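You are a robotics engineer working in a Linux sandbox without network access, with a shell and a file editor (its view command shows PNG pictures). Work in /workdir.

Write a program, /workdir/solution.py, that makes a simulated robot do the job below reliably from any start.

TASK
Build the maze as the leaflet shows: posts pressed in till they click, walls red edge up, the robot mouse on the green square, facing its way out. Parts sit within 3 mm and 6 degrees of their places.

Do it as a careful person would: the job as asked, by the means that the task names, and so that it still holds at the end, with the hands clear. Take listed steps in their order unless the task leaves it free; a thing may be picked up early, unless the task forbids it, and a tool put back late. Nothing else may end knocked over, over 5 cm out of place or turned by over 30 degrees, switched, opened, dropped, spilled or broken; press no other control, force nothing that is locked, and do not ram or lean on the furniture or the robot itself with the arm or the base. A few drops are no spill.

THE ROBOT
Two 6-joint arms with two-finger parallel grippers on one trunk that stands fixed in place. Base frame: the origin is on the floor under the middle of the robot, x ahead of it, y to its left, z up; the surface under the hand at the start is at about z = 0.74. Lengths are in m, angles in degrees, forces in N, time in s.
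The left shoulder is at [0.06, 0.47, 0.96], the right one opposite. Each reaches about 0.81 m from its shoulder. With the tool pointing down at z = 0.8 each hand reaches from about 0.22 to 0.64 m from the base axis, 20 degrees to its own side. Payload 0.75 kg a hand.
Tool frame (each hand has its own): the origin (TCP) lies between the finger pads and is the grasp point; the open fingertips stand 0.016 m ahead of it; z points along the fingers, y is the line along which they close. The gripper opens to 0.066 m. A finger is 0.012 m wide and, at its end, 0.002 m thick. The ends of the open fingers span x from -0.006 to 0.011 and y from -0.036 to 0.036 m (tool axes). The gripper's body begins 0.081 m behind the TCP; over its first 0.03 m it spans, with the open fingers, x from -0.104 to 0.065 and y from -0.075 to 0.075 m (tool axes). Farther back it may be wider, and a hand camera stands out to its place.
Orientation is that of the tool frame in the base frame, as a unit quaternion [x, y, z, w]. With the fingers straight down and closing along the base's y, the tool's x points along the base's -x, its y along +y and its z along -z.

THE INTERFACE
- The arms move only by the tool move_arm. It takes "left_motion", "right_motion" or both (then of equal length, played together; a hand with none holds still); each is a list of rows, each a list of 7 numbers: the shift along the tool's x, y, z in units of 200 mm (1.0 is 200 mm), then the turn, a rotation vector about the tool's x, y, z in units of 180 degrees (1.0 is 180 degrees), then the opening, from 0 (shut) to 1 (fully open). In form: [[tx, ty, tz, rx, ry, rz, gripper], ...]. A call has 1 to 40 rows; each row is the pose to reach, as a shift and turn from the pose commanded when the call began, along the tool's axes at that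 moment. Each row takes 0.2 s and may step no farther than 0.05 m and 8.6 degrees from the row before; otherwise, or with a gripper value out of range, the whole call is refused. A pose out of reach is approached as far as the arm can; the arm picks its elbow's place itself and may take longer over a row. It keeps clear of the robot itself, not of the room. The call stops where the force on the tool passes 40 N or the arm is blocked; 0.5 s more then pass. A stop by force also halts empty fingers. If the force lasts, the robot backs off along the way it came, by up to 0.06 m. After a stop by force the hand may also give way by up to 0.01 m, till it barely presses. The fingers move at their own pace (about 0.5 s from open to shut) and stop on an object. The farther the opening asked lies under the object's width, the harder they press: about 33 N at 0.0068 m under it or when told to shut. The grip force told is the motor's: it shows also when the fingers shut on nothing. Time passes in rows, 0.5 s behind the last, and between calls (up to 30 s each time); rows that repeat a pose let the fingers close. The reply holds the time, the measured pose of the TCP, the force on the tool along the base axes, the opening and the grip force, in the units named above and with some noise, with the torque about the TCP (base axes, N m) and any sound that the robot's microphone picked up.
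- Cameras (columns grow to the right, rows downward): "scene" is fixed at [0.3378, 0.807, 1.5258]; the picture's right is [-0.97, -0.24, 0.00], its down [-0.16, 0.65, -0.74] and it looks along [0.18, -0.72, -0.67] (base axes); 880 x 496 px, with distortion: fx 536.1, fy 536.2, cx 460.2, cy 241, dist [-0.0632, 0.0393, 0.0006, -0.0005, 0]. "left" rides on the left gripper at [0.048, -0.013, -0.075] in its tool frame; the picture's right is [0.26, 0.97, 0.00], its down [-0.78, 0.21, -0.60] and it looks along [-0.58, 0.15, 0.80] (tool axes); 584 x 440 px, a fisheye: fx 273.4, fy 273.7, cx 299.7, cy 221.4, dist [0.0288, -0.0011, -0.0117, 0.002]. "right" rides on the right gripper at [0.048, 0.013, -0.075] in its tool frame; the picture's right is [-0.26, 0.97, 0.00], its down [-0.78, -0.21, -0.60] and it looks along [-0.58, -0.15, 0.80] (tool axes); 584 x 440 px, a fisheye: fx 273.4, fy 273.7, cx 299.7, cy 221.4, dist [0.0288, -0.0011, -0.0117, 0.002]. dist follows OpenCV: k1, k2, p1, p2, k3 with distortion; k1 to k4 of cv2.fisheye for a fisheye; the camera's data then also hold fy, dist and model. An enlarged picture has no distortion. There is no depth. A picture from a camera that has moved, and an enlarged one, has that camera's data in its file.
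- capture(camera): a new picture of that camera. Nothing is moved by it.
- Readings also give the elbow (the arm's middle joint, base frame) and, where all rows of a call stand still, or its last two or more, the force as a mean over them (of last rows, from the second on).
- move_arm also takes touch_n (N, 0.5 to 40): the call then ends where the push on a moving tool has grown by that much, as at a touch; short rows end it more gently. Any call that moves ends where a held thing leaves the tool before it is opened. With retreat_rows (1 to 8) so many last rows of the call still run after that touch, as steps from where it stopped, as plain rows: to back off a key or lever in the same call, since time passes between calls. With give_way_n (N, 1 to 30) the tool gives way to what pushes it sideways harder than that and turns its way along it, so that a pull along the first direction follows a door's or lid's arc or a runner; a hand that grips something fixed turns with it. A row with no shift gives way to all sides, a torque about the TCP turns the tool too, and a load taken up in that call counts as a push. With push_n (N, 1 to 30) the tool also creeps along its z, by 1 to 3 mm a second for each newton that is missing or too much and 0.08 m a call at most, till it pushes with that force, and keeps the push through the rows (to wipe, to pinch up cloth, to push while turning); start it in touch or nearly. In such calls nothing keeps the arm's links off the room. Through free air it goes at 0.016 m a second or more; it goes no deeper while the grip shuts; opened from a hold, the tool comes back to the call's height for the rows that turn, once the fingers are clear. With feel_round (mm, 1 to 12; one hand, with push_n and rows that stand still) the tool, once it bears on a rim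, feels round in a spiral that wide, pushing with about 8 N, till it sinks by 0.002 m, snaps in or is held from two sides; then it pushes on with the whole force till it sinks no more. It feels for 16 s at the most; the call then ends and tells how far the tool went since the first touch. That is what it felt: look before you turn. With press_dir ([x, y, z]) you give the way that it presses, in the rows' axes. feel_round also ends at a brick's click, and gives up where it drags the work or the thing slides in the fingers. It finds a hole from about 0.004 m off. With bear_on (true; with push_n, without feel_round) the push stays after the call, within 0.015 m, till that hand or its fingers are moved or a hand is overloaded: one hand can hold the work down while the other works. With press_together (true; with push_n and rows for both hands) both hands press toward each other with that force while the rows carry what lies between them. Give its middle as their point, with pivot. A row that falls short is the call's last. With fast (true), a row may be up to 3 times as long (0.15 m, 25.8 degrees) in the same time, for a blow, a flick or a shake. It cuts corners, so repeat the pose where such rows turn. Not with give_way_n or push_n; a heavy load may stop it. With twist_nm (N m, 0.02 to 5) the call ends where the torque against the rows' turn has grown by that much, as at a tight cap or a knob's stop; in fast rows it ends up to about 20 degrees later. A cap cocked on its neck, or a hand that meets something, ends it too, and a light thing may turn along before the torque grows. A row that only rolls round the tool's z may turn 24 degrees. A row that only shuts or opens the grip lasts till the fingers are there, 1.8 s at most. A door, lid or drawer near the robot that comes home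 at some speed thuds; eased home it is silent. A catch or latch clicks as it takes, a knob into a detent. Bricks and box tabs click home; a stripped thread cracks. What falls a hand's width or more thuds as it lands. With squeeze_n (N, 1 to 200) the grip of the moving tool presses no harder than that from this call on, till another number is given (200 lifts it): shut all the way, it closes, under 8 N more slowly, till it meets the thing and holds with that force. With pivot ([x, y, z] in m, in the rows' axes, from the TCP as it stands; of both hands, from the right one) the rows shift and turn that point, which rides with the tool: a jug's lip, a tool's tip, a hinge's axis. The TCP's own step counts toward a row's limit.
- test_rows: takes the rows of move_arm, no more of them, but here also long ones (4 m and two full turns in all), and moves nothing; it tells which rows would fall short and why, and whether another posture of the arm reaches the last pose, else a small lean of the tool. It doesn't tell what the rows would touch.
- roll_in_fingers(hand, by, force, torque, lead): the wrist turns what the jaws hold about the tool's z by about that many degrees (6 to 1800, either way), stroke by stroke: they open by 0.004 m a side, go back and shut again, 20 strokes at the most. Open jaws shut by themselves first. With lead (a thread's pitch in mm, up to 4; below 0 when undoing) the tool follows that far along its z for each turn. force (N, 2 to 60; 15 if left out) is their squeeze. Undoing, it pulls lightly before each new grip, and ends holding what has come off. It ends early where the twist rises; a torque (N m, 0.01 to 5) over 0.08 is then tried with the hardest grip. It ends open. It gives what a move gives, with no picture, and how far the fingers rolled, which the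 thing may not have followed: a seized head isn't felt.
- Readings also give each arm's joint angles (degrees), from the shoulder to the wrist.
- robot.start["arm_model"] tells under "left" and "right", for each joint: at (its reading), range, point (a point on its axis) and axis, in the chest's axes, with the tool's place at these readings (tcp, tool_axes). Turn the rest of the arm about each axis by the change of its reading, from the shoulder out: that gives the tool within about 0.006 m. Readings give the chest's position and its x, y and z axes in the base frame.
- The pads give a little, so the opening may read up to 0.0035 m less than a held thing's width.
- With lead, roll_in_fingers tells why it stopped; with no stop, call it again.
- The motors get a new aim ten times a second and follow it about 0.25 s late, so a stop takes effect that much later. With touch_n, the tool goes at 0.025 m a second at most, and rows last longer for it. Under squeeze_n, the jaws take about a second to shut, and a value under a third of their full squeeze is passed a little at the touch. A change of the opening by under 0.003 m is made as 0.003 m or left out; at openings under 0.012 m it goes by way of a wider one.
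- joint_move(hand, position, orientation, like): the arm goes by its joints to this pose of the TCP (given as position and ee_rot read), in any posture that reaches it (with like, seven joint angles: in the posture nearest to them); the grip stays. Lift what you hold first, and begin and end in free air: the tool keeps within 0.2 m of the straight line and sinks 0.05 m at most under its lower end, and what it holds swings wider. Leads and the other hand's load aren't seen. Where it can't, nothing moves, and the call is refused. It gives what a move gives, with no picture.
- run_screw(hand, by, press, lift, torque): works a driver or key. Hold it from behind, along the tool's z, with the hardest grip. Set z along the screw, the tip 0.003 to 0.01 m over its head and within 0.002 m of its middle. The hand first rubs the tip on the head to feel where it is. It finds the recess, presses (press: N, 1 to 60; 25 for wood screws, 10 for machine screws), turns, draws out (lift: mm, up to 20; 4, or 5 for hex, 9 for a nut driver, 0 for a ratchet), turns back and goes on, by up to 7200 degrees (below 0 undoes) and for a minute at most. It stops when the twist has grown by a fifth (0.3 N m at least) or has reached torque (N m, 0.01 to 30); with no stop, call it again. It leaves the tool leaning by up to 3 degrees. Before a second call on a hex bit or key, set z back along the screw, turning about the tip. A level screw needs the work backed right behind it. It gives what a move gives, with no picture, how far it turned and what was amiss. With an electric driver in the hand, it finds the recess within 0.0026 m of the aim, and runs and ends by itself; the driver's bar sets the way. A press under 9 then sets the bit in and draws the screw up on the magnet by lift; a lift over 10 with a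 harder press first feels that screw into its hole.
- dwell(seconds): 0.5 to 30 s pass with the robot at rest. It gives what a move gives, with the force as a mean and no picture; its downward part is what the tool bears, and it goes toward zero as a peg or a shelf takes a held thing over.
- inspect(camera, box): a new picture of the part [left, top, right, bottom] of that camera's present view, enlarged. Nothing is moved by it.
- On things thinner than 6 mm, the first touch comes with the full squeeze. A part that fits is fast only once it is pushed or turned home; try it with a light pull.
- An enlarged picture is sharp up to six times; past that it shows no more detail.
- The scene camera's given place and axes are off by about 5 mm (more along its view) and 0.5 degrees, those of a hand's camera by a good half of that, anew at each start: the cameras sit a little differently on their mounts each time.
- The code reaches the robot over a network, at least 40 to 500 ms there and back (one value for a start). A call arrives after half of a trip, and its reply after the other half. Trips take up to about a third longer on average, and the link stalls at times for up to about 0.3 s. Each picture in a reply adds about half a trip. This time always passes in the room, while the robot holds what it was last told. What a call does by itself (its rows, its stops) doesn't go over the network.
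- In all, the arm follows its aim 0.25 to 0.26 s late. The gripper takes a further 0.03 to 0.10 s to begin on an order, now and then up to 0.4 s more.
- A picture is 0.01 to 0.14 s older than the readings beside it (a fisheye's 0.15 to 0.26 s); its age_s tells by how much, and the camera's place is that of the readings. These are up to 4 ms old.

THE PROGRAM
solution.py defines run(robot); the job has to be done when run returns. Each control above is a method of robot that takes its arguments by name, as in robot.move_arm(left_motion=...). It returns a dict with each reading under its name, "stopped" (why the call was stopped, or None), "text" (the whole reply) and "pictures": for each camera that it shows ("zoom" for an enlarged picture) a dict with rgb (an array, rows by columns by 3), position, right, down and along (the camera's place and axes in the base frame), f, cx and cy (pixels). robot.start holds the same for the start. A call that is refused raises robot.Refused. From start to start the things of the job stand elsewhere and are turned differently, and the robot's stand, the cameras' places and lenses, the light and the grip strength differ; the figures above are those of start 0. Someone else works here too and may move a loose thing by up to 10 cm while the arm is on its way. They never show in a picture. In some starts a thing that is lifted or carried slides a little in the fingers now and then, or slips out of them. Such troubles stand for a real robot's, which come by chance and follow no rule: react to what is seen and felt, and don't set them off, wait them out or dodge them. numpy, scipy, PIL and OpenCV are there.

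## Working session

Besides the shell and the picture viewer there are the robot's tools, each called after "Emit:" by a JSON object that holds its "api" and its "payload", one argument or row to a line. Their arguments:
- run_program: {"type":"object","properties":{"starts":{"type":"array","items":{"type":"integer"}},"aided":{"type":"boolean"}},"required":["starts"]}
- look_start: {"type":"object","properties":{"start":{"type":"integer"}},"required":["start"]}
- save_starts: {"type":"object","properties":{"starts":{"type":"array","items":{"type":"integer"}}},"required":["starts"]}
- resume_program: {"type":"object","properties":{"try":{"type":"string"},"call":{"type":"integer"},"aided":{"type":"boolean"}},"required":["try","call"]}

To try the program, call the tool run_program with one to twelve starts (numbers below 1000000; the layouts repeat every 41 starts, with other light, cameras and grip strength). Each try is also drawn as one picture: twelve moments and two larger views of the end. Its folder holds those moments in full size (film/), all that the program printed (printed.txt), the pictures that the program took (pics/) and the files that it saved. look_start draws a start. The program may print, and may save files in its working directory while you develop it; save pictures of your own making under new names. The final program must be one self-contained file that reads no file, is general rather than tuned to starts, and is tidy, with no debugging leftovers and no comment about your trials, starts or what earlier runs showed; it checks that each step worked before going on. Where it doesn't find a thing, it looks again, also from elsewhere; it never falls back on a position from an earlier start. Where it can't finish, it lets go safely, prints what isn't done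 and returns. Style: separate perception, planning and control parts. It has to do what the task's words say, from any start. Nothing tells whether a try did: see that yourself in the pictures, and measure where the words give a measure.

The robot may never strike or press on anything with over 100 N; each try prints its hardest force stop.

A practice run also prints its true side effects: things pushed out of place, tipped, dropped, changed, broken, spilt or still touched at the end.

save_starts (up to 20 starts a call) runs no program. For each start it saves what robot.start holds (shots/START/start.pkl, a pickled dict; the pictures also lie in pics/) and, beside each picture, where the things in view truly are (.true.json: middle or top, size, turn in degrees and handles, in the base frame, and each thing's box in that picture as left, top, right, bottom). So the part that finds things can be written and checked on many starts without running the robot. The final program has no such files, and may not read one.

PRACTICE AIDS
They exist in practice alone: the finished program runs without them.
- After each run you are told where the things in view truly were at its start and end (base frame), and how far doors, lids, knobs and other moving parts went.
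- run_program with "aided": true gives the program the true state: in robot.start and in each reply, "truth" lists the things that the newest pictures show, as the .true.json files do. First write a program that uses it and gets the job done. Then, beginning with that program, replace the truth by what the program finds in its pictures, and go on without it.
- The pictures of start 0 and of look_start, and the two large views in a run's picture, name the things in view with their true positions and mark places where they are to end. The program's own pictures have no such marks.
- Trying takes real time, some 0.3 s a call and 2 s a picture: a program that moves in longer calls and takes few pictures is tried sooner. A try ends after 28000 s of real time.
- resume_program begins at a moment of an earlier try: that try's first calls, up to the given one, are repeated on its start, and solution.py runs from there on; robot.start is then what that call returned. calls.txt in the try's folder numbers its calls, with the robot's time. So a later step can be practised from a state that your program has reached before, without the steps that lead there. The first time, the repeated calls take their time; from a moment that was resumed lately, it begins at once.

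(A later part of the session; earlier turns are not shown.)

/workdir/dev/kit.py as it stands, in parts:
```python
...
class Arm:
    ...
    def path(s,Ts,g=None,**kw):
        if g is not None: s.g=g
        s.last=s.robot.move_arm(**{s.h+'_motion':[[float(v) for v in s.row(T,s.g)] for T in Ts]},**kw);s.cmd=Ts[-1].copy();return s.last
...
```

```bash
cd /workdir && python3 - <<'EOF'
import glob,os
d='runs/074_start34'
pics=sorted(int(os.path.basename(f).split('_')[0]) for f in glob.glob(d+'/pics/*.png'))[3:]
calls=[l.split() for l in open(d+'/calls.txt')]
pc=[c for c in calls if c[3] in('inspect','capture')]
print(len(pics),len(pc))
m={c[0]:p for c,p in zip(pc,pics)}
for c in calls:
    if 515<=int(c[0])<=600: print(c[0],c[1],c[3][:4],m.get(c[0],''),end=' | ')
EOF
echo; grep -n "def slots" -A12 src/*.py; grep -n "class Place" -A22 src/40_plan.py; sed -n '/^WALL = /,/^BEACON = /p' src/10_kit.py; grep -n "def put" -A50 src/40_plan.py
```

```text
179 179
515 905.8 join  | 516 907.7 move  | 517 908.1 insp 570 | 518 913.9 move  | 519 914.2 insp 572 | 520 919.7 move  | 521 920.7 join  | 522 922.0 move  | 523 923.0 move  | 524 924.2 move  | 525 925.2 move  | 526 926.3 move  | 527 927.4 move  | 528 928.4 move  | 529 929.5 move  | 530 930.5 move  | 531 931.5 move  | 532 932.6 move  | 533 933.6 move  | 534 934.8 move  | 535 935.8 move  | 536 936.9 move  | 537 938.2 move  | 538 940.0 move  | 539 940.4 insp 593 | 540 946.1 move  | 541 946.4 insp 595 | 542 952.1 move  | 543 953.2 join  | 544 954.5 move  | 545 955.5 move  | 546 956.5 move  | 547 957.6 move  | 548 958.6 move  | 549 959.7 move  | 550 960.8 move  | 551 961.8 move  | 552 962.9 move  | 553 964.0 move  | 554 965.0 move  | 555 966.1 move  | 556 967.3 move  | 557 968.5 move  | 558 970.4 move  | 559 970.8 insp 613 | 560 975.0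 move  | 561 975.4 insp 615 | 562 978.7 move  | 563 979.1 insp 618 | 564 983.3 dwel  | 565 987.9 move  | 566 989.0 join  | 567 994.1 move  | 568 994.5 insp 623 | 569 1004.9 move  | 570 1005.9 join  | 571 1011.1 move  | 572 1011.4 insp 627 | 573 1019.8 move  | 574 1020.1 insp 629 | 575 1021.6 move  | 576 1022.9 move  | 577 1023.9 move  | 578 1025.0 move  | 579 1026.0 move  | 580 1027.0 move  | 581 1029.3 move  | 582 1030.8 move  | 583 1033.5 move  | 584 1033.9 insp 640 | 585 1043.0 move  | 586 1043.4 insp 642 | 587 1055.5 move  | 588 1055.9 insp 644 | 589 1057.4 move  | 590 1058.7 move  | 591 1059.7 move  | 592 1060.8 move  | 593 1062.0 move  | 594 1063.1 move  | 595 1064.2 move  | 596 1065.2 move  | 597 1066.4 move  | 598 1070.0 move  | 599 1071.6 move  | 600 1075.2 move  | 
src/40_plan.py:69:def slots(T):
src/40_plan.py-70-    """A wall slides home by itself, so it may be let go early, even a little tilted."""
src/40_plan.py-71-    stops = [(pose(height * MM * EZ), height / 30) for height in (0, 10, 20, 28)]
src/40_plan.py-72-    stops += [(tilted(31, angle * EX, 6), 1.5 + (angle / 6) ** 2) for angle in (-12, -10, -7, -4, 4, 7, 10, 12)]
src/40_plan.py-73-    return Place(T, HEIGHT, stops)
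src/40_plan.py-74-
src/40_plan.py-75-
src/40_plan.py-76-class Options:
src/40_plan.py-77-    """The cheapest way found so far to use each of a number of grasps."""
src/40_plan.py-78-
src/40_plan.py-79-    def __init__(self, count):
src/40_plan.py-80-        self.costs = np.full(count, np.inf)
src/40_plan.py-81-        self.tools, self.parts = np.zeros((count, 4, 4)), np.zeros((count, 4, 4))
43:class Place:
44-    """Where a part may be put.
45-
46-    The part meets its seat when it is still entry above T.  Each stop is a
47-    pose, seen from T, in which it may be let go, with the cost of doing so.
48-    Where there is no seat, it has to be let go within the tolerance.
49-    """
50-
51-    def __init__(self, T, entry=0.0, stops=(), tolerance=10 * MM):
52-        self.pose, self.entry, self.tolerance = T, entry, tolerance
53-        self.stops = stops or [(np.eye(4), 0.0)]
54-
55-
56-def tilted(height, tilt, pivot):
57-    """A part raised by some millimetres and tilted by some degrees about a point on its axis."""
58-    return pose((height + pivot) * MM * EZ, rot(np.array(tilt) * DEG)) @ pose(-pivot * MM * EZ)
59-
60-
61-def hole(point, kind):
62-    """A peg slides in by itself once it is in the hole, a round one even if it leans."""
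63-    stops = [(pose(1.5 * MM * EZ), 0.0), (pose(4 * MM * EZ), 1.5)]
64-    if kind is BEACON:
65-        stops += [(tilted(5.5, angle * EY, -7), 2 + (angle / 5) ** 2) for angle in (-10, -7, -4, 0, 4, 7, 10)]
WALL = Kind("wall", 6, WALL_EDGES, [], WALL_SOLIDS, 2, [(RED, patch((0, 0, 40), 75, 12))],
            [(x, z, 0, 0, 12, (x / 31) ** 2) for x in (-31, -16, 0, 16, 31) for z in (31, 24)]
            + [(x, 9, 0, 0, 12, 3) for x in (-25, 0, 25)]
            + [(x, 20, 0, 90, 40, (x / 25) ** 2) for x in (-28, -14, 0, 14, 28)])
BEACON = Kind("beacon", 1, BEACON_EDGES, BEACON_CONTOURS, BEACON_SOLIDS, 24, [(GOLD, patch((0, 0, 14), 20, 20))],
209:    def put(self, hand, grasp, width):
210-        """The best place for a part that is held: cost, place, the part's pose and the opening.
211-
212-        Each attempt makes a place dearer, so that a way that fails is not tried for ever.
213-        """
214-        ways = [ways_to_put(hand, self.kind, place, self.solids, grasp[None], np.array([width]))
215-                for place in self.places]
216-        costs = np.array([way.costs[0] for way in ways]) + self.onward + self.attempts ** 2
217-        n = costs.argmin()
218-        self.attempts[n] += 1
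219-        return costs[n], self.places[n], ways[n].parts[0], ways[n].openings[0]
220-
221-    def handover(self, giver, grasp, width, depth, limit):
222-        """The best handover under a limit: cost, the part's pose, the taker's grasp and its width."""
223-        kind, taker, best = self.kind, giver.other, (np.inf, None, None, None)
224-        grasps = (kind.twins[:, None] @ kind.grasps).reshape(-1, 4, 4)
225-        widths = np.tile(kind.widths, len(kind.twins))
226-        costs = np.tile(kind.risks + (self.values[taker] if depth == 1 else 0), len(kind.twins))
227-        index = np.flatnonzero((costs + HANDOVER_COST < limit) & (grasps[:, :3, 2] @ grasp[:3, 2] < 0.45))
228-        if not len(index):
229-            return best
230-        held = giver.shape.solids(grasp, width + 2 * GAP)
231-        costs = costs[index] + crowding(taker.shape.clearance(grasps[index], widths[index] + 2 * GAP, held))
232-        costs += crowding(taker.shape.clearance(grasps[index], widths[index] + 2 * GAP, kind.solids) + 2 * MM)
233-        back = pose(-HOVER * EZ)
234-        poses = self.meetings @ pose(-kind.middle)
235-        giving = effort(giver, poses @ grasp, poses @ grasp @ back)
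236-        poses, giving = poses[np.isfinite(giving)], giving[np.isfinite(giving)]
237-        order = costs.argsort()[:np.isfinite(costs).sum()]
238-        for n in order[:12] if depth == 1 else order[::max(1, len(order) // 25)]:
239-            new, cost = grasps[index[n]], costs[n] + HANDOVER_COST
240-            limit = min(limit, best[0])
241-            if cost + giving.min(initial=np.inf) >= limit:
242-                break
243-            if depth > 1:
244-                cost += self.handover(taker, new, widths[index[n]], depth - 1, limit - cost)[0]
245-            totals = cost + giving + effort(taker, poses @ new, poses @ new @ back)
246-            near = totals.argsort()[:min(30, (totals < limit).sum())]
247-            for hand, tools in ((giver, poses[near] @ grasp), (taker, poses[near] @ new)):
248-                totals[near] += crowding(hand.shape.clearance(tools, FULL_OPENING, self.solids, 40 * MM) - 25 * MM)
249-            if len(near) and totals[near].min() < limit:
250-                best = (totals[near].min(), poses[near[totals[near].argmin()]], new, widths[index[n]])
251-        return best
252-
253-
254-def meeting_poses(points):
255-    turns = Rotation.random(700, random_state=1).as_matrix()
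256-    return np.array([pose(point, turn) for point in points for turn in turns])
257-
258-
259-def fingertip_poses(point, leans, rolls):
```

```bash
cd /workdir && sed -n 95,183p src/50_control.py
```

```text
        self.read(self.robot.joint_move(hand=self.name, position=T[:3, 3].tolist(), like=self.readings,
                                        orientation=Rotation.from_matrix(T[:3, :3]).as_quat().tolist()))
        self.aim = self.q.copy()
        for _ in range(4):
            F, J = self.chain.forward(self.aim)
            self.aim += np.linalg.solve(J, gap6(T, F))

    def resume(self, lift):
        """After a stop, which makes both arms forget what they were told, tell this one anew."""
        self.aim = self.q.copy()
        with contextlib.suppress(self.robot.Refused):
            self.jump(raised(self.told, lift))

    def play(self, aims, pace=0.04, rest=0, free=True):
        """Lead the joints through the aims, in rows of at most pace metres."""
        steps, q = [], self.aim
        for aim in aims:
            aim = np.clip(aim, self.low - 6 * DEG, self.high + 0.9 * DEG)
            count = 1
            while True:
                path = np.linspace(q, aim, count + 1)
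                poses = [self.chain.forward(p)[0] for p in path]
                gaps = np.array([gap6(a, b) for a, b in zip(poses, poses[1:])])
                excess = max(np.linalg.norm(gaps[:, :3], axis=1).max() / pace,
                             np.linalg.norm(gaps[:, 3:], axis=1).max() / min(8.3 * DEG, pace / 0.2))
                if excess <= 1:
                    break
                count = max(count + 1, int(count * excess))
            steps += list(path[1:])
            q = aim
        steps += steps[-1:] * rest
        for first in range(0, len(steps), 40):
            batch, before = steps[first:first + 40], self.q
            command = self.chain.forward(self.aim)[0]
            rows = [np.r_[log6(inv(command) @ self.chain.forward(aim)[0]) / np.repeat([0.2, np.pi], 3),
                          self.opening / FULL_OPENING].tolist() for aim in batch]
            reply = self.robot.move_arm(**{f"{self.name}_motion": rows})
            self.read(reply)
            self.aim = batch[-1]
            keep('move', (self.name, before, self.q, np.array(batch), np.array(self.friction.band(self.q)), self.force, free, self.friction.offset.copy(), rows[-1], self.width))  # dbg
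            self.sounds += str(reply.get("heard") or "")
            if reply["stopped"] or "out of reach" in reply["text"]:
                self.other.read(reply)
                self.resume(15 * MM)
                self.other.resume(10 * MM)
                raise Trouble(f"the {self.name} arm was held up: {reply['stopped'] or 'out of reach'}")
            if free:
                self.friction.learn(before, batch, self.q, np.abs(np.array(rows)[:, 3:6]).max() > 3e-4)

    def travel(self, path, pace=0.04, rest=0, lead=None):
        """Go through joint positions without looking at the result; a lead makes the tool press."""
        aims, q = [], self.q
        for goal in path:
            sag, drag = self.friction.band(goal, False)
            aims.append(goal + sag + drag * np.tanh((goal - q) / (0.3 * DEG)))
            q = goal
        self.play(aims if lead is None else aims + lead, pace, rest, lead is None)

    def shifted(self, step):
        """The aims after the first three joints' step, with the tool's turn kept."""
        command, aim = self.chain.forward(self.aim)[0], self.aim + np.r_[step, 0, 0, 0]
        for _ in range(3):
            F, J = self.chain.forward(aim)
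            aim[3:] += np.linalg.solve(J[3:, 3:], gap6(command, F)[3:])
        return aim

    def bearings(self, point):
        """Axes at a point: away from the shoulder, sideways and up."""
        out = unit((point - apply(self.model.base, self.chain.points[1])) * [1, 1, 0])
        return np.array([out, np.cross(EZ, out), EZ])

    def steer(self, point, goal, onward=False, free=True):
        """Shift the command, without turning it, so that a point on the tool comes to the goal.

        Onward, shoulder and elbow keep to the way that takes the hand out and
        down: they have no slack to take up, so the point goes straight.
        """
        T, J = self.model.forward(self.q)
        here = apply(T, point)
        effect = J[:3] + np.cross(J[3:].T, here - T[:3, 3]).T
        K = self.chain.forward(self.aim)[1]
        linked = np.vstack([np.eye(3), -np.linalg.solve(K[3:, 3:], K[3:, :3])])
        sag, drag = self.friction.band(self.q)
        weights = self.bearings(here).T * [0.6, 1, 0.5]
        best, span = np.zeros(3), 2.5 * DEG + 6 * np.linalg.norm(goal - here)
        for _ in range(4):
            trials = best + span * CUBE
            aims = self.aim + trials @ linked.T
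            ends = self.friction.follow(self.q, aims)
```

```bash
cd /workdir && cat > solution.py <<'EOF'
def run(robot):
    s = robot.start
    print(s["text"][:900])
    r = robot.capture(camera="right")
    for t in r.get("truth", []):
        if "wall" in str(t.get("name")): print(t)
    robot.inspect(camera="right", box=[150, 70, 450, 370])
    r = robot.capture(camera="scene")
EOF
```

```text
(no output)
```

Emit:
{"api": "resume_program", "payload": {
  "try": "074_start34",
  "call": 555,
  "aided": true
}}

```text
start 34: the program ran to its end; ended at 968 s after 3 calls; force stops 0; side effects: maze wall0 is still touched; picture: runs/076_start34/film.png
truly, at the start (base frame, m): maze wall middle [0.402, -0.298, 0.76], turned -88.0 degrees; maze wall middle [0.48, -0.303, 0.76], turned -83.0 degrees; maze wall middle [0.549, -0.341, 0.76], turned -91.0 degrees; maze wall middle [0.579, -0.283, 0.76], turned -91.0 degrees; maze wall middle [0.621, -0.311, 0.76], turned -78.0 degrees; maze wall middle [0.702, -0.333, 0.76], turned -93.0 degrees; goal beacon middle [0.645, 0.265, 0.77], turned 90.0 degrees; robot mouse middle [0.681, 0.343, 0.756], turned -77.0 degrees; maze post middle [0.455, 0.325, 0.768], turned -90.0 degrees; maze post middle [0.505, 0.325, 0.768], turned -90.0 degrees; maze post middle [0.555, 0.325, 0.768], turned -90.0 degrees; maze post middle [0.455, 0.275, 0.768], turned -90.0 degrees; maze post middle [0.505, 0.275, 0.768], turned -90.0 degrees; maze post middle [0.555, 0.275, 0.768], turned -90.0 degrees
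truly, at the end (base frame, m): maze wall middle [0.652, 0.004, 0.809], turned 180.0 degrees; maze wall middle [0.47, 0.09, 0.772], turned 0.0 degrees; maze wall middle [0.515, 0.045, 0.772], turned -91.0 degrees; maze wall middle [0.605, 0.135, 0.772], turned -90.0 degrees; maze wall middle [0.621, -0.311, 0.76], turned -78.0 degrees; maze wall middle [0.702, -0.333, 0.76], turned -93.0 degrees; goal beacon middle [0.645, 0.265, 0.77], turned 90.0 degrees; robot mouse middle [0.681, 0.343, 0.756], turned -77.0 degrees; maze post middle [0.515, 0.09, 0.768], turned -1.0 degrees; maze post middle [0.515, 0.0, 0.768], turned -90.0 degrees; maze post middle [0.515, -0.09, 0.768], turned -89.0 degrees; maze post middle [0.605, 0.0, 0.768], turned 178.0 degrees; maze post middle [0.605, 0.09, 0.768], turned 1.0 degrees; maze post middle [0.605, -0.09, 0.768], turned 179.0 degrees; leaflet middle [0.84, -0.098, 0.873], turned -93.0 degrees
clock: 966.1
left_position: [0.4159, 0.4089, 1.0153]
left_ee_rot: [0.084, 0.993, -0.005, 0.087]
left_force: [2.1, -0.4, -1.0]
left_wrist_torque: [0.02, -0.04, 0.04]
left_grip_width: 0.0655
left_finger_force: 0.1
left_joint angles: [9.9, -5.4, 0.0, 105.4, -0.3, 70.0, 0.2]
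left_elbow: [0.091, 0.4649, 1.264]
right_position: [0.6112, -0.0091, 0.8244]
right_ee_rot: [0.054, 0.882, 0.11, 0.456]
right_force: [-11.0, -10.7, 4.4]
right_wrist_torque: [0.03, -0.24, -0.15]
right_grip_width: 0.011
right_finger_force: 30.0
right_joint angles: [48.1, 65.0, 0.0, 43.9, -58.0, 37.0, 92.5]
right_elbow: [0.2591, -0.2489, 1.033]
right joints allow a turn about the tool's z of: [80.0, -260.0]
chest position: [-0.0001, 0.0001, 0.9598]
chest axes: [[1.0, 0.0, 0.0002], [0.0, 1.0, 0.0001], [-0.0002, -0.0001, 1.0]]
{'name': 'maze wall', 'centre': [0.652, 0.004, 0.809], 'size': [0.082, 0.012, 0.04], 'yaw': 180.0, 'tilt': 10, 'foot_top_z': [0.784, 0.833]}
{'name': 'maze wall', 'centre': [0.47, 0.09, 0.772], 'size': [0.082, 0.012, 0.04], 'yaw': 0.0, 'tilt': 0, 'foot_top_z': [0.752, 0.792]}
{'name': 'maze wall', 'centre': [0.515, 0.045, 0.772], 'size': [0.082, 0.012, 0.04], 'yaw': -91.0, 'tilt': 0, 'foot_top_z': [0.752, 0.792]}
{'name': 'maze wall', 'centre': [0.605, 0.135, 0.772], 'size': [0.082, 0.012, 0.04], 'yaw': -90.0, 'tilt': 0, 'foot_top_z': [0.752, 0.792]}
{'name': 'maze wall', 'centre': [0.621, -0.311, 0.76], 'size': [0.082, 0.012, 0.04], 'yaw': -78.0, 'tilt': 0, 'foot_top_z': [0.74, 0.78]}
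{'name': 'maze wall', 'centre': [0.702, -0.333, 0.76], 'size': [0.082, 0.012, 0.04], 'yaw': -93.0, 'tilt': 0, 'foot_top_z': [0.74, 0.78]}
```

```bash
cd /workdir && cat > dev/around.py <<'EOF'
import glob,os,sys,cv2,numpy as np
d=sys.argv[1]; which=[int(a) for a in sys.argv[2:]]
pics=sorted((int(os.path.basename(f).split('_')[0]),f) for f in glob.glob(d+'/pics/*.png'))[3:]
calls=[l.split() for l in open(d+'/calls.txt')]
pc=[c for c in calls if c[3] in('inspect','capture')]
m={int(c[0]):p for c,p in zip(pc,pics)}
dw=[int(c[0]) for c in calls if c[3]=='dwell']
lines=[l.strip() for l in open(d+'/printed.txt')]
rows=[]
for k,(n,l) in enumerate(zip(dw,lines)):
    if which and k not in which: continue
    print(k,n,l[:110]); print('   ',' '.join(c[0]+c[3][0]+'(%.1f)'%(float(c[1])-float(p[1])) for p,c in zip(calls[n-19:n+3],calls[n-18:n+4])))
    ks=sorted(m); b=[x for x in ks if x<n][-3:]; a=[x for x in ks if x>n][:3]
    t=[]
    for x in b+a:
        im=cv2.resize(cv2.imread(m[x][1]),(260,260)); cv2.putText(im,'call %d'%x,(4,18),0,0.6,(0,255,255),2); t.append(im)
    while len(t)<6: t.append(t[0]*0)
    rows.append(np.hstack(t))
cv2.imwrite('/tmp/a_%s.png'%d.split('start')[-1],np.vstack(rows))
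EOF
python3 dev/around.py runs/074_start35; python3 dev/around.py runs/072_start22; python3 dev/around.py runs/073_start26 1 2 3; python3 -c "
import cv2,numpy as np
cv2.imwrite('/tmp/cs.png',np.vstack([cv2.imread('/tmp/a_%d.png'%k) for k in (35,22,26)]))"
```

```text
0 383 wall from (1, 1) to (2, 1): the right arm was held up: stopped in row 4 (right hand): the held thing left the 
    366m(1.5) 367m(1.0) 368m(1.9) 369i(0.2) 370m(9.2) 371j(0.9) 372m(5.5) 373i(0.2) 374m(1.1) 375m(0.9) 376m(0.9) 377m(0.8) 378m(1.2) 379m(1.1) 380m(2.3) 381j(0.9) 382j(0.9) 383d(1.7) 384m(3.7) 385i(0.1) 386m(8.8) 387i(0.2)
1 546 wall from (2, 2) to (3, 2): the right arm was held up: stopped in row 4 (right hand): the held thing left the 
    529m(2.3) 530m(1.0) 531m(1.9) 532i(0.1) 533m(9.0) 534j(0.9) 535m(4.1) 536i(0.2) 537m(1.1) 538m(1.1) 539m(0.9) 540m(0.9) 541m(1.2) 542m(1.1) 543m(1.7) 544j(0.9) 545j(0.9) 546d(1.7) 547m(3.7) 548i(0.1) 549m(7.5) 550i(0.1)
0 479 wall from (2, 2) to (2, 3): the right arm was held up: stopped in row 4 (right hand): the held thing left the 
    462m(1.2) 463m(1.0) 464m(1.6) 465i(0.1) 466m(8.1) 467j(0.8) 468m(4.9) 469i(0.0) 470m(1.1) 471m(0.9) 472m(0.8) 473m(0.8) 474m(1.2) 475m(1.0) 476m(1.7) 477j(0.9) 478j(0.8) 479d(1.6) 480m(4.1) 481i(0.1) 482m(8.0) 483i(0.1)
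1 449 wall from (0, 2) to (1, 2): the wall hangs badly in the left hand
    432i(0.2) 433m(1.3) 434m(0.9) 435m(0.9) 436m(1.0) 437m(1.3) 438m(1.1) 439m(1.5) 440i(0.2) 441m(2.1) 442m(1.1) 443m(1.1) 444m(0.9) 445m(0.9) 446m(0.9) 447m(0.9) 448m(1.3) 449d(1.7) 450m(0.9) 451m(0.9) 452m(1.3) 453m(3.3)
2 664 wall from (2, 2) to (3, 2): the right arm was held up: stopped in row 4 (right hand): the held thing left the 
    647m(0.9) 648m(1.3) 649m(1.1) 650m(1.7) 651i(0.2) 652m(8.6) 653i(0.2) 654m(1.2) 655m(0.9) 656m(0.9) 657m(0.9) 658m(0.9) 659m(1.3) 660m(1.1) 661m(1.9) 662j(1.0) 663j(0.9) 664d(1.7) 665m(0.9) 666m(1.1) 667m(1.5) 668m(3.0)
3 779 mouse on the green square: the mouse is no longer there
    762m(0.9) 763m(0.9) 764m(1.0) 765m(0.9) 766m(0.9) 767m(0.9) 768m(0.9) 769m(0.9) 770m(0.9) 771m(1.3) 772m(1.1) 773m(1.9) 774i(0.2) 775m(10.2) 776j(0.9) 777m(4.8) 778i(0.2) 779d(3.5) 780m(1.0) 781m(1.1) 782m(1.2) 783m(1.8)
```

View /tmp/cs.png

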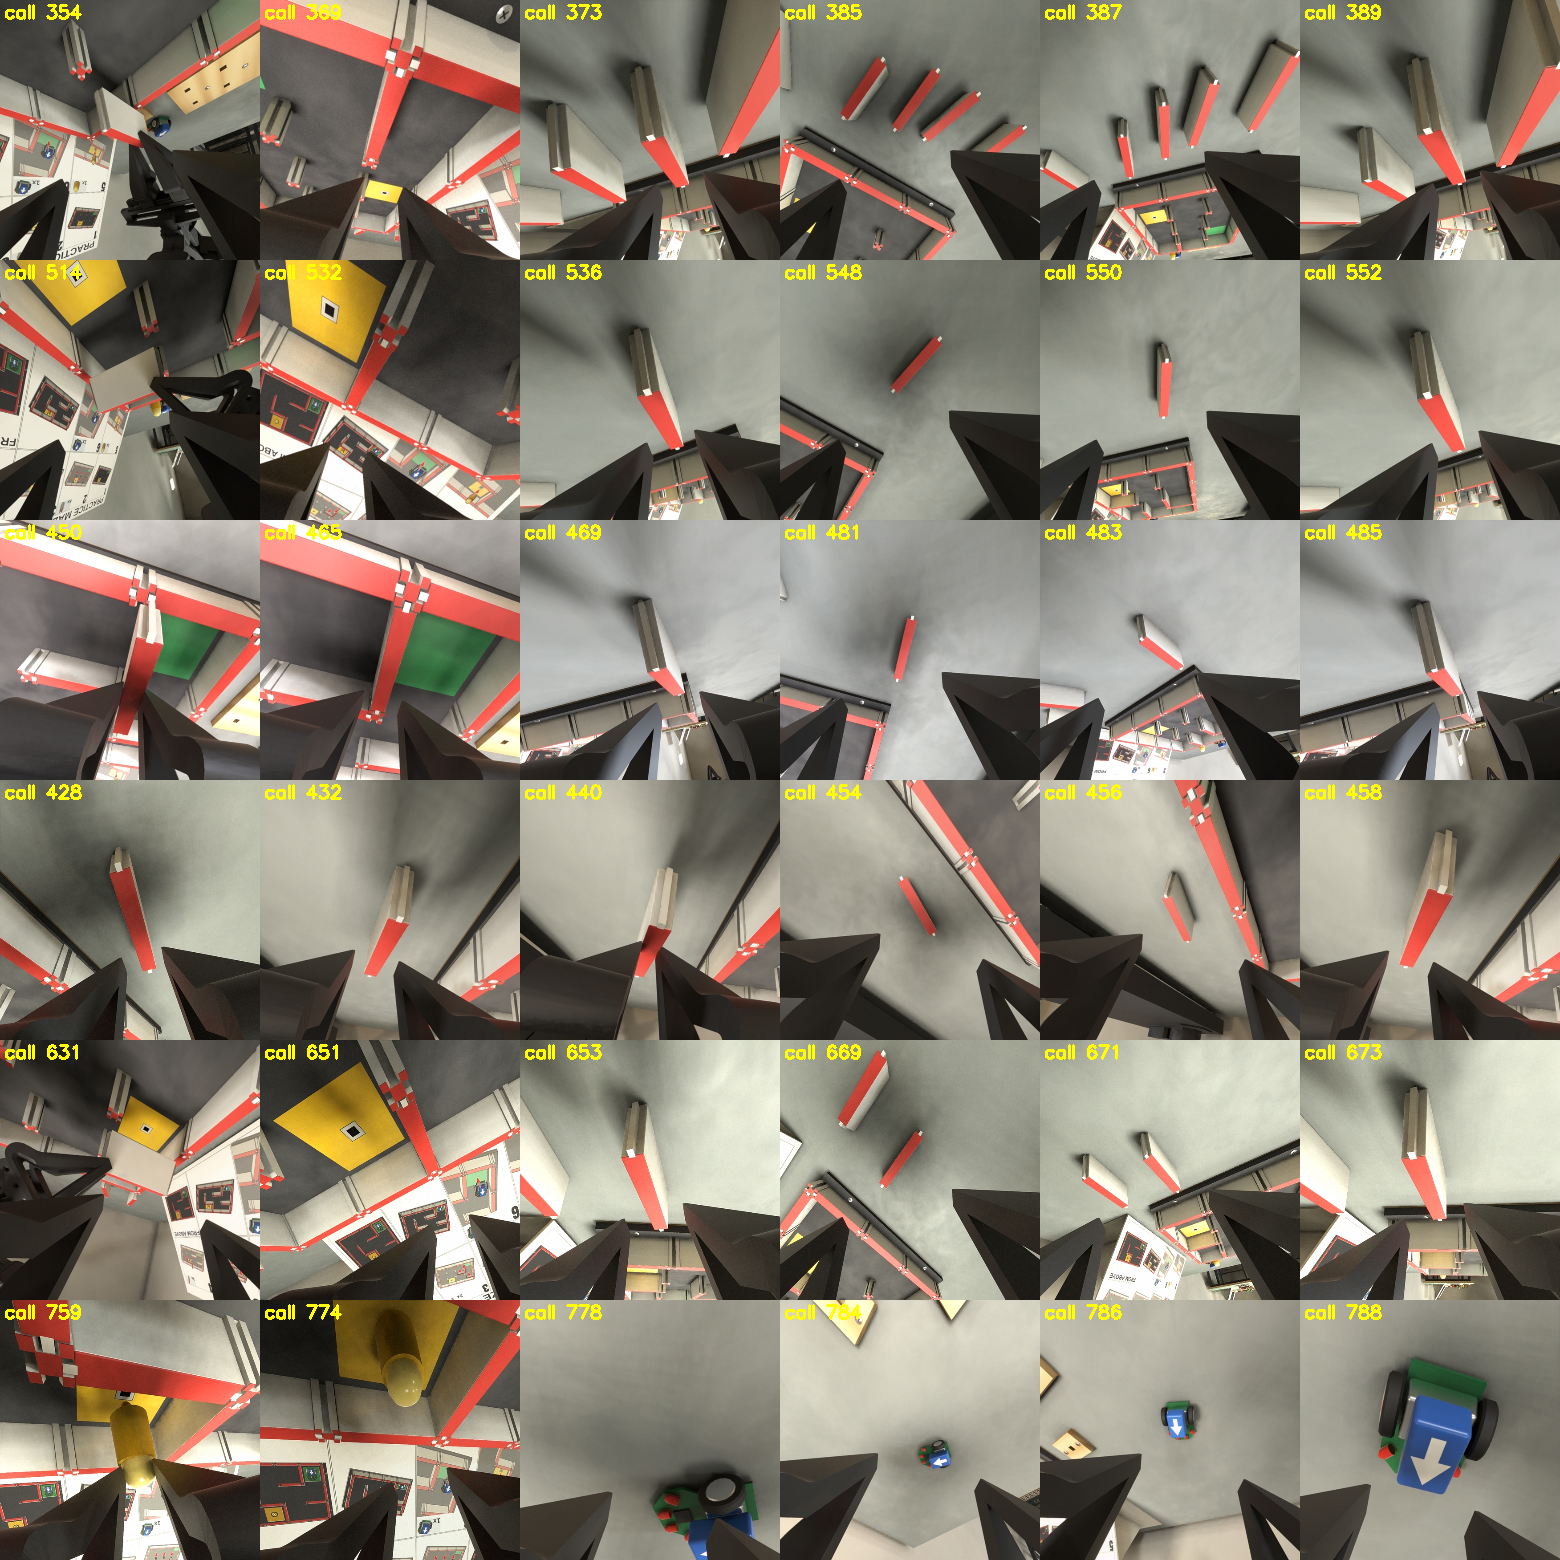

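Emit:
{"api": "resume_program", "payload": {
  "try": "074_start34",
  "call": 598,
  "aided": true
}}

```text
start 34: the program ran to its end; ended at 1072 s after 3 calls; force stops 0; side effects: none; picture: runs/077_start34/film.png
truly, at the start (base frame, m): maze wall middle [0.402, -0.298, 0.76], turned -88.0 degrees; maze wall middle [0.48, -0.303, 0.76], turned -83.0 degrees; maze wall middle [0.549, -0.341, 0.76], turned -91.0 degrees; maze wall middle [0.579, -0.283, 0.76], turned -91.0 degrees; maze wall middle [0.621, -0.311, 0.76], turned -78.0 degrees; maze wall middle [0.702, -0.333, 0.76], turned -93.0 degrees; goal beacon middle [0.645, 0.265, 0.77], turned 90.0 degrees; robot mouse middle [0.681, 0.343, 0.756], turned -77.0 degrees; maze post middle [0.455, 0.325, 0.768], turned -90.0 degrees; maze post middle [0.505, 0.325, 0.768], turned -90.0 degrees; maze post middle [0.555, 0.325, 0.768], turned -90.0 degrees; maze post middle [0.455, 0.275, 0.768], turned -90.0 degrees; maze post middle [0.505, 0.275, 0.768], turned -90.0 degrees; maze post middle [0.555, 0.275, 0.768], turned -90.0 degrees
truly, at the end (base frame, m): 
clock: 1070.0
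left_position: [0.4155, 0.4101, 1.0173]
left_ee_rot: [0.084, 0.992, -0.007, 0.089]
left_force: [-0.1, 0.5, -0.3]
left_wrist_torque: [-0.01, 0.02, 0.03]
left_grip_width: 0.0655
left_finger_force: 0.1
left_joint angles: [9.6, -5.8, 0.0, 105.5, -0.1, 70.0, -0.1]
left_elbow: [0.089, 0.4649, 1.264]
right_position: [0.6085, -0.0763, 0.8049]
right_ee_rot: [-0.194, 0.829, 0.344, 0.397]
right_force: [11.0, 7.2, -8.3]
right_wrist_torque: [-0.1, 0.04, -0.12]
right_grip_width: 0.0
right_finger_force: 23.5
right_joint angles: [29.3, 54.3, 0.0, 75.4, 115.0, 24.4, -101.1]
right_elbow: [0.3031, -0.3339, 1.086]
right joints allow a turn about the tool's z of: [270.0, -70.0]
chest position: [0.0, 0.0001, 0.9598]
chest axes: [[1.0, 0.0, 0.0], [0.0, 1.0, 0.0], [0.0, 0.0, 1.0]]
```

```bash
cd /workdir && sed -n 1,42p src/40_plan.py; sed -n 76,208p src/40_plan.py
```

```text
# ----------------------------------------------------------------------------
# Planning
# ----------------------------------------------------------------------------

RELAY_COST, HANDOVER_COST = 5.0, 9.0
GAP = 7 * MM
HOVER = 40 * MM
SKEWS = (0, 10, -10, 20, -20, 30, -30, 38, -38, 46, -46, 54, -54)


class Shape:
    """The room that a hand takes up, in its tool frame."""

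    def __init__(self, side):
        tip, root = box((-2.5, 9), (0, 2.5), (16, 17)), box((-33, 35), (6.5, 28), (-58, -57))
        finger = np.where(np.arange(8)[:, None] % 2, tip.corners, root.corners)
        blocks = [(finger * [1, s, 1], s, (7, 2, 15)) for s in (1, -1)]
        blocks += [(slab(profile, ys), 0, counts) for profile, ys, counts in (
            ([(-22, -104), (-22, -72), (22, -104), (22, -72)], (-75, 75), (3, 9, 2)),
            ([(42, -82), (55, -69), (54, -94), (66, -81)], (-13 * side - 11, -13 * side + 11), (3, 3, 3)),
            ([(-111, -114), (-99, -91), (-50, -146), (-36, -122)], (-24, 24), (6, 4, 3)),
            ([(-35, -230), (-35, -104), (35, -230), (35, -104)], (-40, 40), (3, 3, 5)))]
        skins = [skin(corners, counts) for corners, _, counts in blocks]
        self.blocks = [(Solid(corners), s) for corners, s, _ in blocks]
        self.points = np.vstack(skins)
        self.sides = np.concatenate([np.full(len(points), block[1]) for points, block in zip(skins, blocks)])
        self.margins = np.clip(0.05 * (PINCH[2] - self.points[:, 2]), 0, 6 * MM)

    def solids(self, tool, opening):
        return [solid.at(tool @ pose(side * opening / 2 * EY)) for solid, side in self.blocks]

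    def clearance(self, tools, openings, solids, limit=16 * MM):
        """For each pose of the tool, how far the hand keeps from the solids."""
        spread = np.multiply.outer(np.broadcast_to(openings, len(tools)) / 2, self.sides)
        points = self.points @ tools[:, :3, :3].transpose(0, 2, 1) + tools[:, None, :3, 3]
        points += spread[..., None] * tools[:, None, :3, 1]
        gaps = distances(points.reshape(-1, 3), solids, limit).reshape(len(tools), len(self.points))
        return (gaps - self.margins).min(1)


class Options:
    """The cheapest way found so far to use each of a number of grasps."""

    def __init__(self, count):
        self.costs = np.full(count, np.inf)
        self.tools, self.parts = np.zeros((count, 4, 4)), np.zeros((count, 4, 4))
        self.openings = np.zeros(count)

    def consider(self, hand, solids, own, T, tools, widths, openings, costs):
        """Weigh these poses of the tool, open and shut, for a part at T with its own solids."""
        def cheaper(index, costs):
            return index[costs < self.costs[index]], costs[costs < self.costs[index]]

        index, costs = cheaper(np.arange(len(costs)), costs)
        index, costs = cheaper(index, costs + effort(hand, tools[index], pose(HOVER * EZ) @ tools[index]))
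        gaps = np.minimum(hand.shape.clearance(tools[index], openings[index], solids + own),
                          hand.shape.clearance(tools[index], widths[index], solids) + 1 * MM)
        index, costs = cheaper(index, costs + crowding(gaps))
        self.costs[index], self.parts[index] = costs, T
        self.tools[index], self.openings[index] = tools[index], openings[index]

    def shun(self, pinches):
        """Make the grasps dearer that pinch near these points."""
        for pinch in pinches:
            away = np.linalg.norm(self.tools[:, :3] @ np.r_[PINCH, 1] - pinch, axis=1)
            self.costs += 6 * np.exp(-(away / (10 * MM)) ** 2)


def beyond(excess, scale):
    return (np.maximum(excess, 0) / scale) ** 2


def strain(hand, q):
    """How bad a posture is: near the end of a joint's range, or with a straight wrist."""
    lift, elbow, roll, bend, spin = np.degrees(q[..., 1:]).T
    fine = ((q > hand.low) & (q < hand.high)).all(-1) & (lift < 68.3) & (bend > 18) & (elbow < 150)
    cost = (beyond(lift - 50, 10) + beyond(lift - 64.5, 1) + beyond(40 - bend, 12) + beyond(bend - 105, 10)
            + (roll / 140) ** 4 + (spin / 150) ** 4)
    return np.where(fine, cost, np.inf)


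def effort(hand, tools, approaches):
    """The strain of going from each approach to its pose of the tool."""
    if not len(tools):
        return np.zeros(0)
    q, before = hand.model.inverse(tools), hand.model.inverse(approaches)
    smooth = (np.abs(q - before) < 35 * DEG).all(1)
    return np.where(smooth, np.maximum(strain(hand, q), strain(hand, before)), np.inf)


def crowding(gaps):
    return np.where(gaps > 1.5 * MM, beyond(6 * MM - gaps, 2.5 * MM), np.inf)


def sight(tools):
    """A hand's camera sees a thing and its seat best when the hand leans forward a little."""
    lean = np.degrees(np.arctan2(-tools[:, 2, 0], -tools[:, 2, 2]))
    return beyond(15 - lean, 25) + beyond(lean - 35, 25)


def ways_to_take(hand, kind, T, solids, skews=(0,)):
    """How the hand can pick up a part at T.

    A part that is free turns into the grip, so the hand may come askew: less so
    for a wide grip, which jams, and the heavy mouse turns but does not tip.
    A part that lies is pinched a little above its middle, to keep off the floor.
    """
    options, lying = Options(len(kind.grasps)), abs(T[2, 2]) < 0.8
    own = placed(T, kind.solids)
    turns = [(axis, angle) for angle in skews for axis in range(1 + (angle != 0 and kind is not MOUSE))]
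    gaps = (GAP, 4 * MM) if tilt_of(T) > 10 * DEG else (GAP,)
    for (axis, angle), twin, gap in itertools.product(turns, kind.twins, gaps):
        tools = T @ twin @ kind.grasps
        pinches = tools[:, :3, 3] + tools[:, :3, :3] @ PINCH + 2 * MM * lying * EZ
        about = unit(np.cross(tools[:, :3, 1], EZ)) if axis else np.tile(EZ, (len(tools), 1))
        tools[:, :3, :3] = Rotation.from_rotvec(about * angle * DEG).as_matrix() @ tools[:, :3, :3]
        tools[:, :3, 3] = pinches - tools[:, :3, :3] @ PINCH
        slant = abs(np.sin(angle * DEG))
        openings = np.minimum(kind.widths + 2 * gap + (16 if lying else 36) * MM * slant, FULL_OPENING)
        fine = (tools[:, 2, 2] < -0.3) & (lying * axis * slant * kind.widths < 6 * MM)
        fine &= abs(angle) <= np.interp(kind.widths / MM, (21, 24, 30), (38 if axis else 54, 21, 11))
        costs = np.where(fine, kind.risks + 0.5 * sight(tools) + (1 + kind.risks / 3) * (angle / 11) ** 2, np.inf)
        options.consider(hand, solids, own, T @ twin, tools, kind.widths, openings, costs)
    return options


def ways_to_put(hand, kind, place, solids, grasps, widths):
    """How the hand can put the part down, for each of the grasps."""
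    options = Options(len(grasps))
    for (stop, cost), twin in itertools.product(place.stops, kind.twins):
        T = place.pose @ twin @ stop
        tools = T @ grasps
        costs = np.where(tools[:, 2, 2] < -0.3, cost + sight(tools), np.inf)
        options.consider(hand, solids, [], T, tools, widths, widths + 10 * MM, costs)
    return options


class Route:
    """The ways to get a part of some kind to its goal.

    No hand reaches both sides of the table, and few grasps suit both ends of
    a way, so the part may be set down at a relay or handed over in the air.
    """

    def __init__(self, hands, kind, goal, relays, meetings, solids):
        self.hands, self.kind, self.solids, self.meetings = hands, kind, solids, meetings
        self.places = [goal] + relays
        puts = {hand: np.array([ways_to_put(hand, kind, place, solids, kind.grasps, kind.widths).costs
                                for place in self.places]) for hand in hands}
        takes = {hand: np.array([ways_to_take(hand, kind, place.pose, solids).costs for place in relays])
                 for hand in hands if relays}
        self.onward, self.attempts = np.r_[0, [np.inf] * len(relays)], np.zeros(len(self.places))
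        for _ in range(3):
            self.values = {hand: (puts[hand] + self.onward[:, None]).min(0) for hand in hands}
            if relays:
                self.onward[1:] = RELAY_COST + np.min([takes[hand] + self.values[hand] for hand in hands], axis=(0, 2))

    def pick(self, choices):
        """The best of the choices, each a hand and its options: its cost, its number and the grasp's."""
        ranks = [(options.costs + self.values[hand], n) for n, (hand, options) in enumerate(choices)]
        best = min((costs.min(), n, costs.argmin()) for costs, n in ranks)
        if best[0] < 2 * HANDOVER_COST:
            return best
        trials = sorted((cost, n, k) for n, (_, options) in enumerate(choices)
                        for k, cost in enumerate(options.costs) if np.isfinite(cost))
        for depth, count in ((1, 200), (2, 12)):
            for cost, n, k in trials[::max(1, len(trials) // count)]:
                cost += self.handover(choices[n][0], self.kind.grasps[k], self.kind.widths[k], depth, best[0] - cost)[0]
                best = min(best, (cost, n, k))
            if np.isfinite(best[0]):
                break
        return best
```

```bash
cd /workdir && cat dev/ov.py; cat dev/build.py; ls runs/075_start34 | tr '\n' ' '; cat dev/dbg.py 2>/dev/null | head -120
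```

```text
import sys;sys.path.insert(0,'/workdir/dev')
from maze import *
import glob
def rundir(n): return sorted(glob.glob(f'/workdir/runs/{int(n):03d}_*'))[0]
def views_of(d,hands):
    "all hand views with calibrated pose"
    lg=loadlog(d);pf=picfiles(d);out=[];last=None
    n=sum(1 for x in lg if x[0] in('capture','inspect'));off=len(pf)-1-n;k=0
    for name,kw,r in lg:
        if name in('capture','inspect'):
            k+=1;v=loadview(d,k+off);v.cam=kw['camera'];v.last=last
            if v.cam in hands:
                h=hands[v.cam];q=np.radians(last[f'{v.cam}_joint angles'])[JOINTS]
                q=h.chain.angles(v.told@inv(h.model.told_mount),q,0.03*DEG);v.pose=h.model.camera(q);v.tool=h.model.tool(q);v.q=q
            out.append(v)
        elif name!='keep' and 'left_position' in r: last=r
    return out
def poly(im,v,pts,col=(0,255,0),closed=True):
    uv=v.pixels(np.array(pts))[0];cv2.polylines(im,[np.round(uv*8).astype(np.int32)],closed,col,1,cv2.LINE_AA,3)
def img(v,g=0.7): return np.clip(255*(v.image/255)**g,0,255).astype(np.uint8)[:,:,::-1].copy()
def dots(im,v,pts,col=(0,255,0)):
    for u in v.pixels(np.array(pts))[0]: cv2.circle(im,tuple(int(x) for x in np.round(u*8)),8,col,-1,cv2.LINE_AA,3)
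def save(ims,cols=3):
    H=max(i.shape[0] for i in ims);Wd=max(i.shape[1] for i in ims);ims=[np.pad(i,((0,H-i.shape[0]),(0,Wd-i.shape[1]),(0,0))) for i in ims]
    while len(ims)%cols: ims.append(ims[0]*0)
    cv2.imwrite('/workdir/pics/sheet.png',np.vstack([np.hstack(ims[j:j+cols]) for j in range(0,len(ims),cols)]))
exec(open('/workdir/dev/util.py').read())
def crop(im,c,r,k): c=np.round(c).astype(int);p=np.pad(im,((r,r),(r,r),(0,0)));return cv2.resize(p[c[1]:c[1]+2*r,c[0]:c[0]+2*r],None,fx=k,fy=k,interpolation=cv2.INTER_CUBIC)
def overlay(v,T,E,S,centre,r=110,k=4,reach=3,g=0.7):
    c=np.round(v.pixels(np.array([centre]))[0][0]);im=crop(img(v,g),c,r,k);e=moved(T,E)
    vis=~v.covered(e[:,:3],placed(T,S));idx,pl,nr,n=find_edges(v,e,placed(T,S),reach)
    f=lambda u:tuple(int(x) for x in np.round(((u-c+r+0.5)*k-0.5)*8))
    for u in v.pixels(e[vis,:3])[0]: cv2.circle(im,f(u),12,(0,255,0),-1,cv2.LINE_AA,3)
    for u in pl: cv2.circle(im,f(u),10,(255,0,255),-1,cv2.LINE_AA,3)
    return im
import sys,glob,re
# build.py final | dev | testfile
src=''.join(open(f).read() for f in sorted(glob.glob('/workdir/src/[0-9]*.py')))
mode=sys.argv[1]
open('/workdir/dev/maze.py','w').write(src+'\n'+open('/workdir/dev/hooks.py').read())
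if mode=='final':
    src=''.join(l for l in src.splitlines(True) if not l.rstrip().endswith('# dbg'))
else:
    src+='\n'+open('/workdir/dev/hooks.py').read()
    if mode!='dev': src+='\n'+open(mode).read()
    src+='\n_run=run\ndef run(robot):\n    _run(Log(robot))\n'
open('/workdir/solution.py','w').write(src)
calls.txt film film.png log.pkl pics printed.txt solution.py state_115.pkl state_138.pkl state_151.pkl state_176.pkl state_189.pkl state_214.pkl state_241.pkl state_256.pkl state_279.pkl state_290.pkl state_315.pkl state_328.pkl state_350.pkl state_362.pkl state_387.pkl state_428.pkl state_440.pkl state_462.pkl state_472.pkl state_497.pkl state_516.pkl state_528.pkl state_535.pkl state_581.pkl state_592.pkl state_613.pkl state_623.pkl state_64.pkl state_643.pkl state_657.pkl state_687.pkl state_699.pkl state_708.pkl state_89.pkl trace.txt 
```

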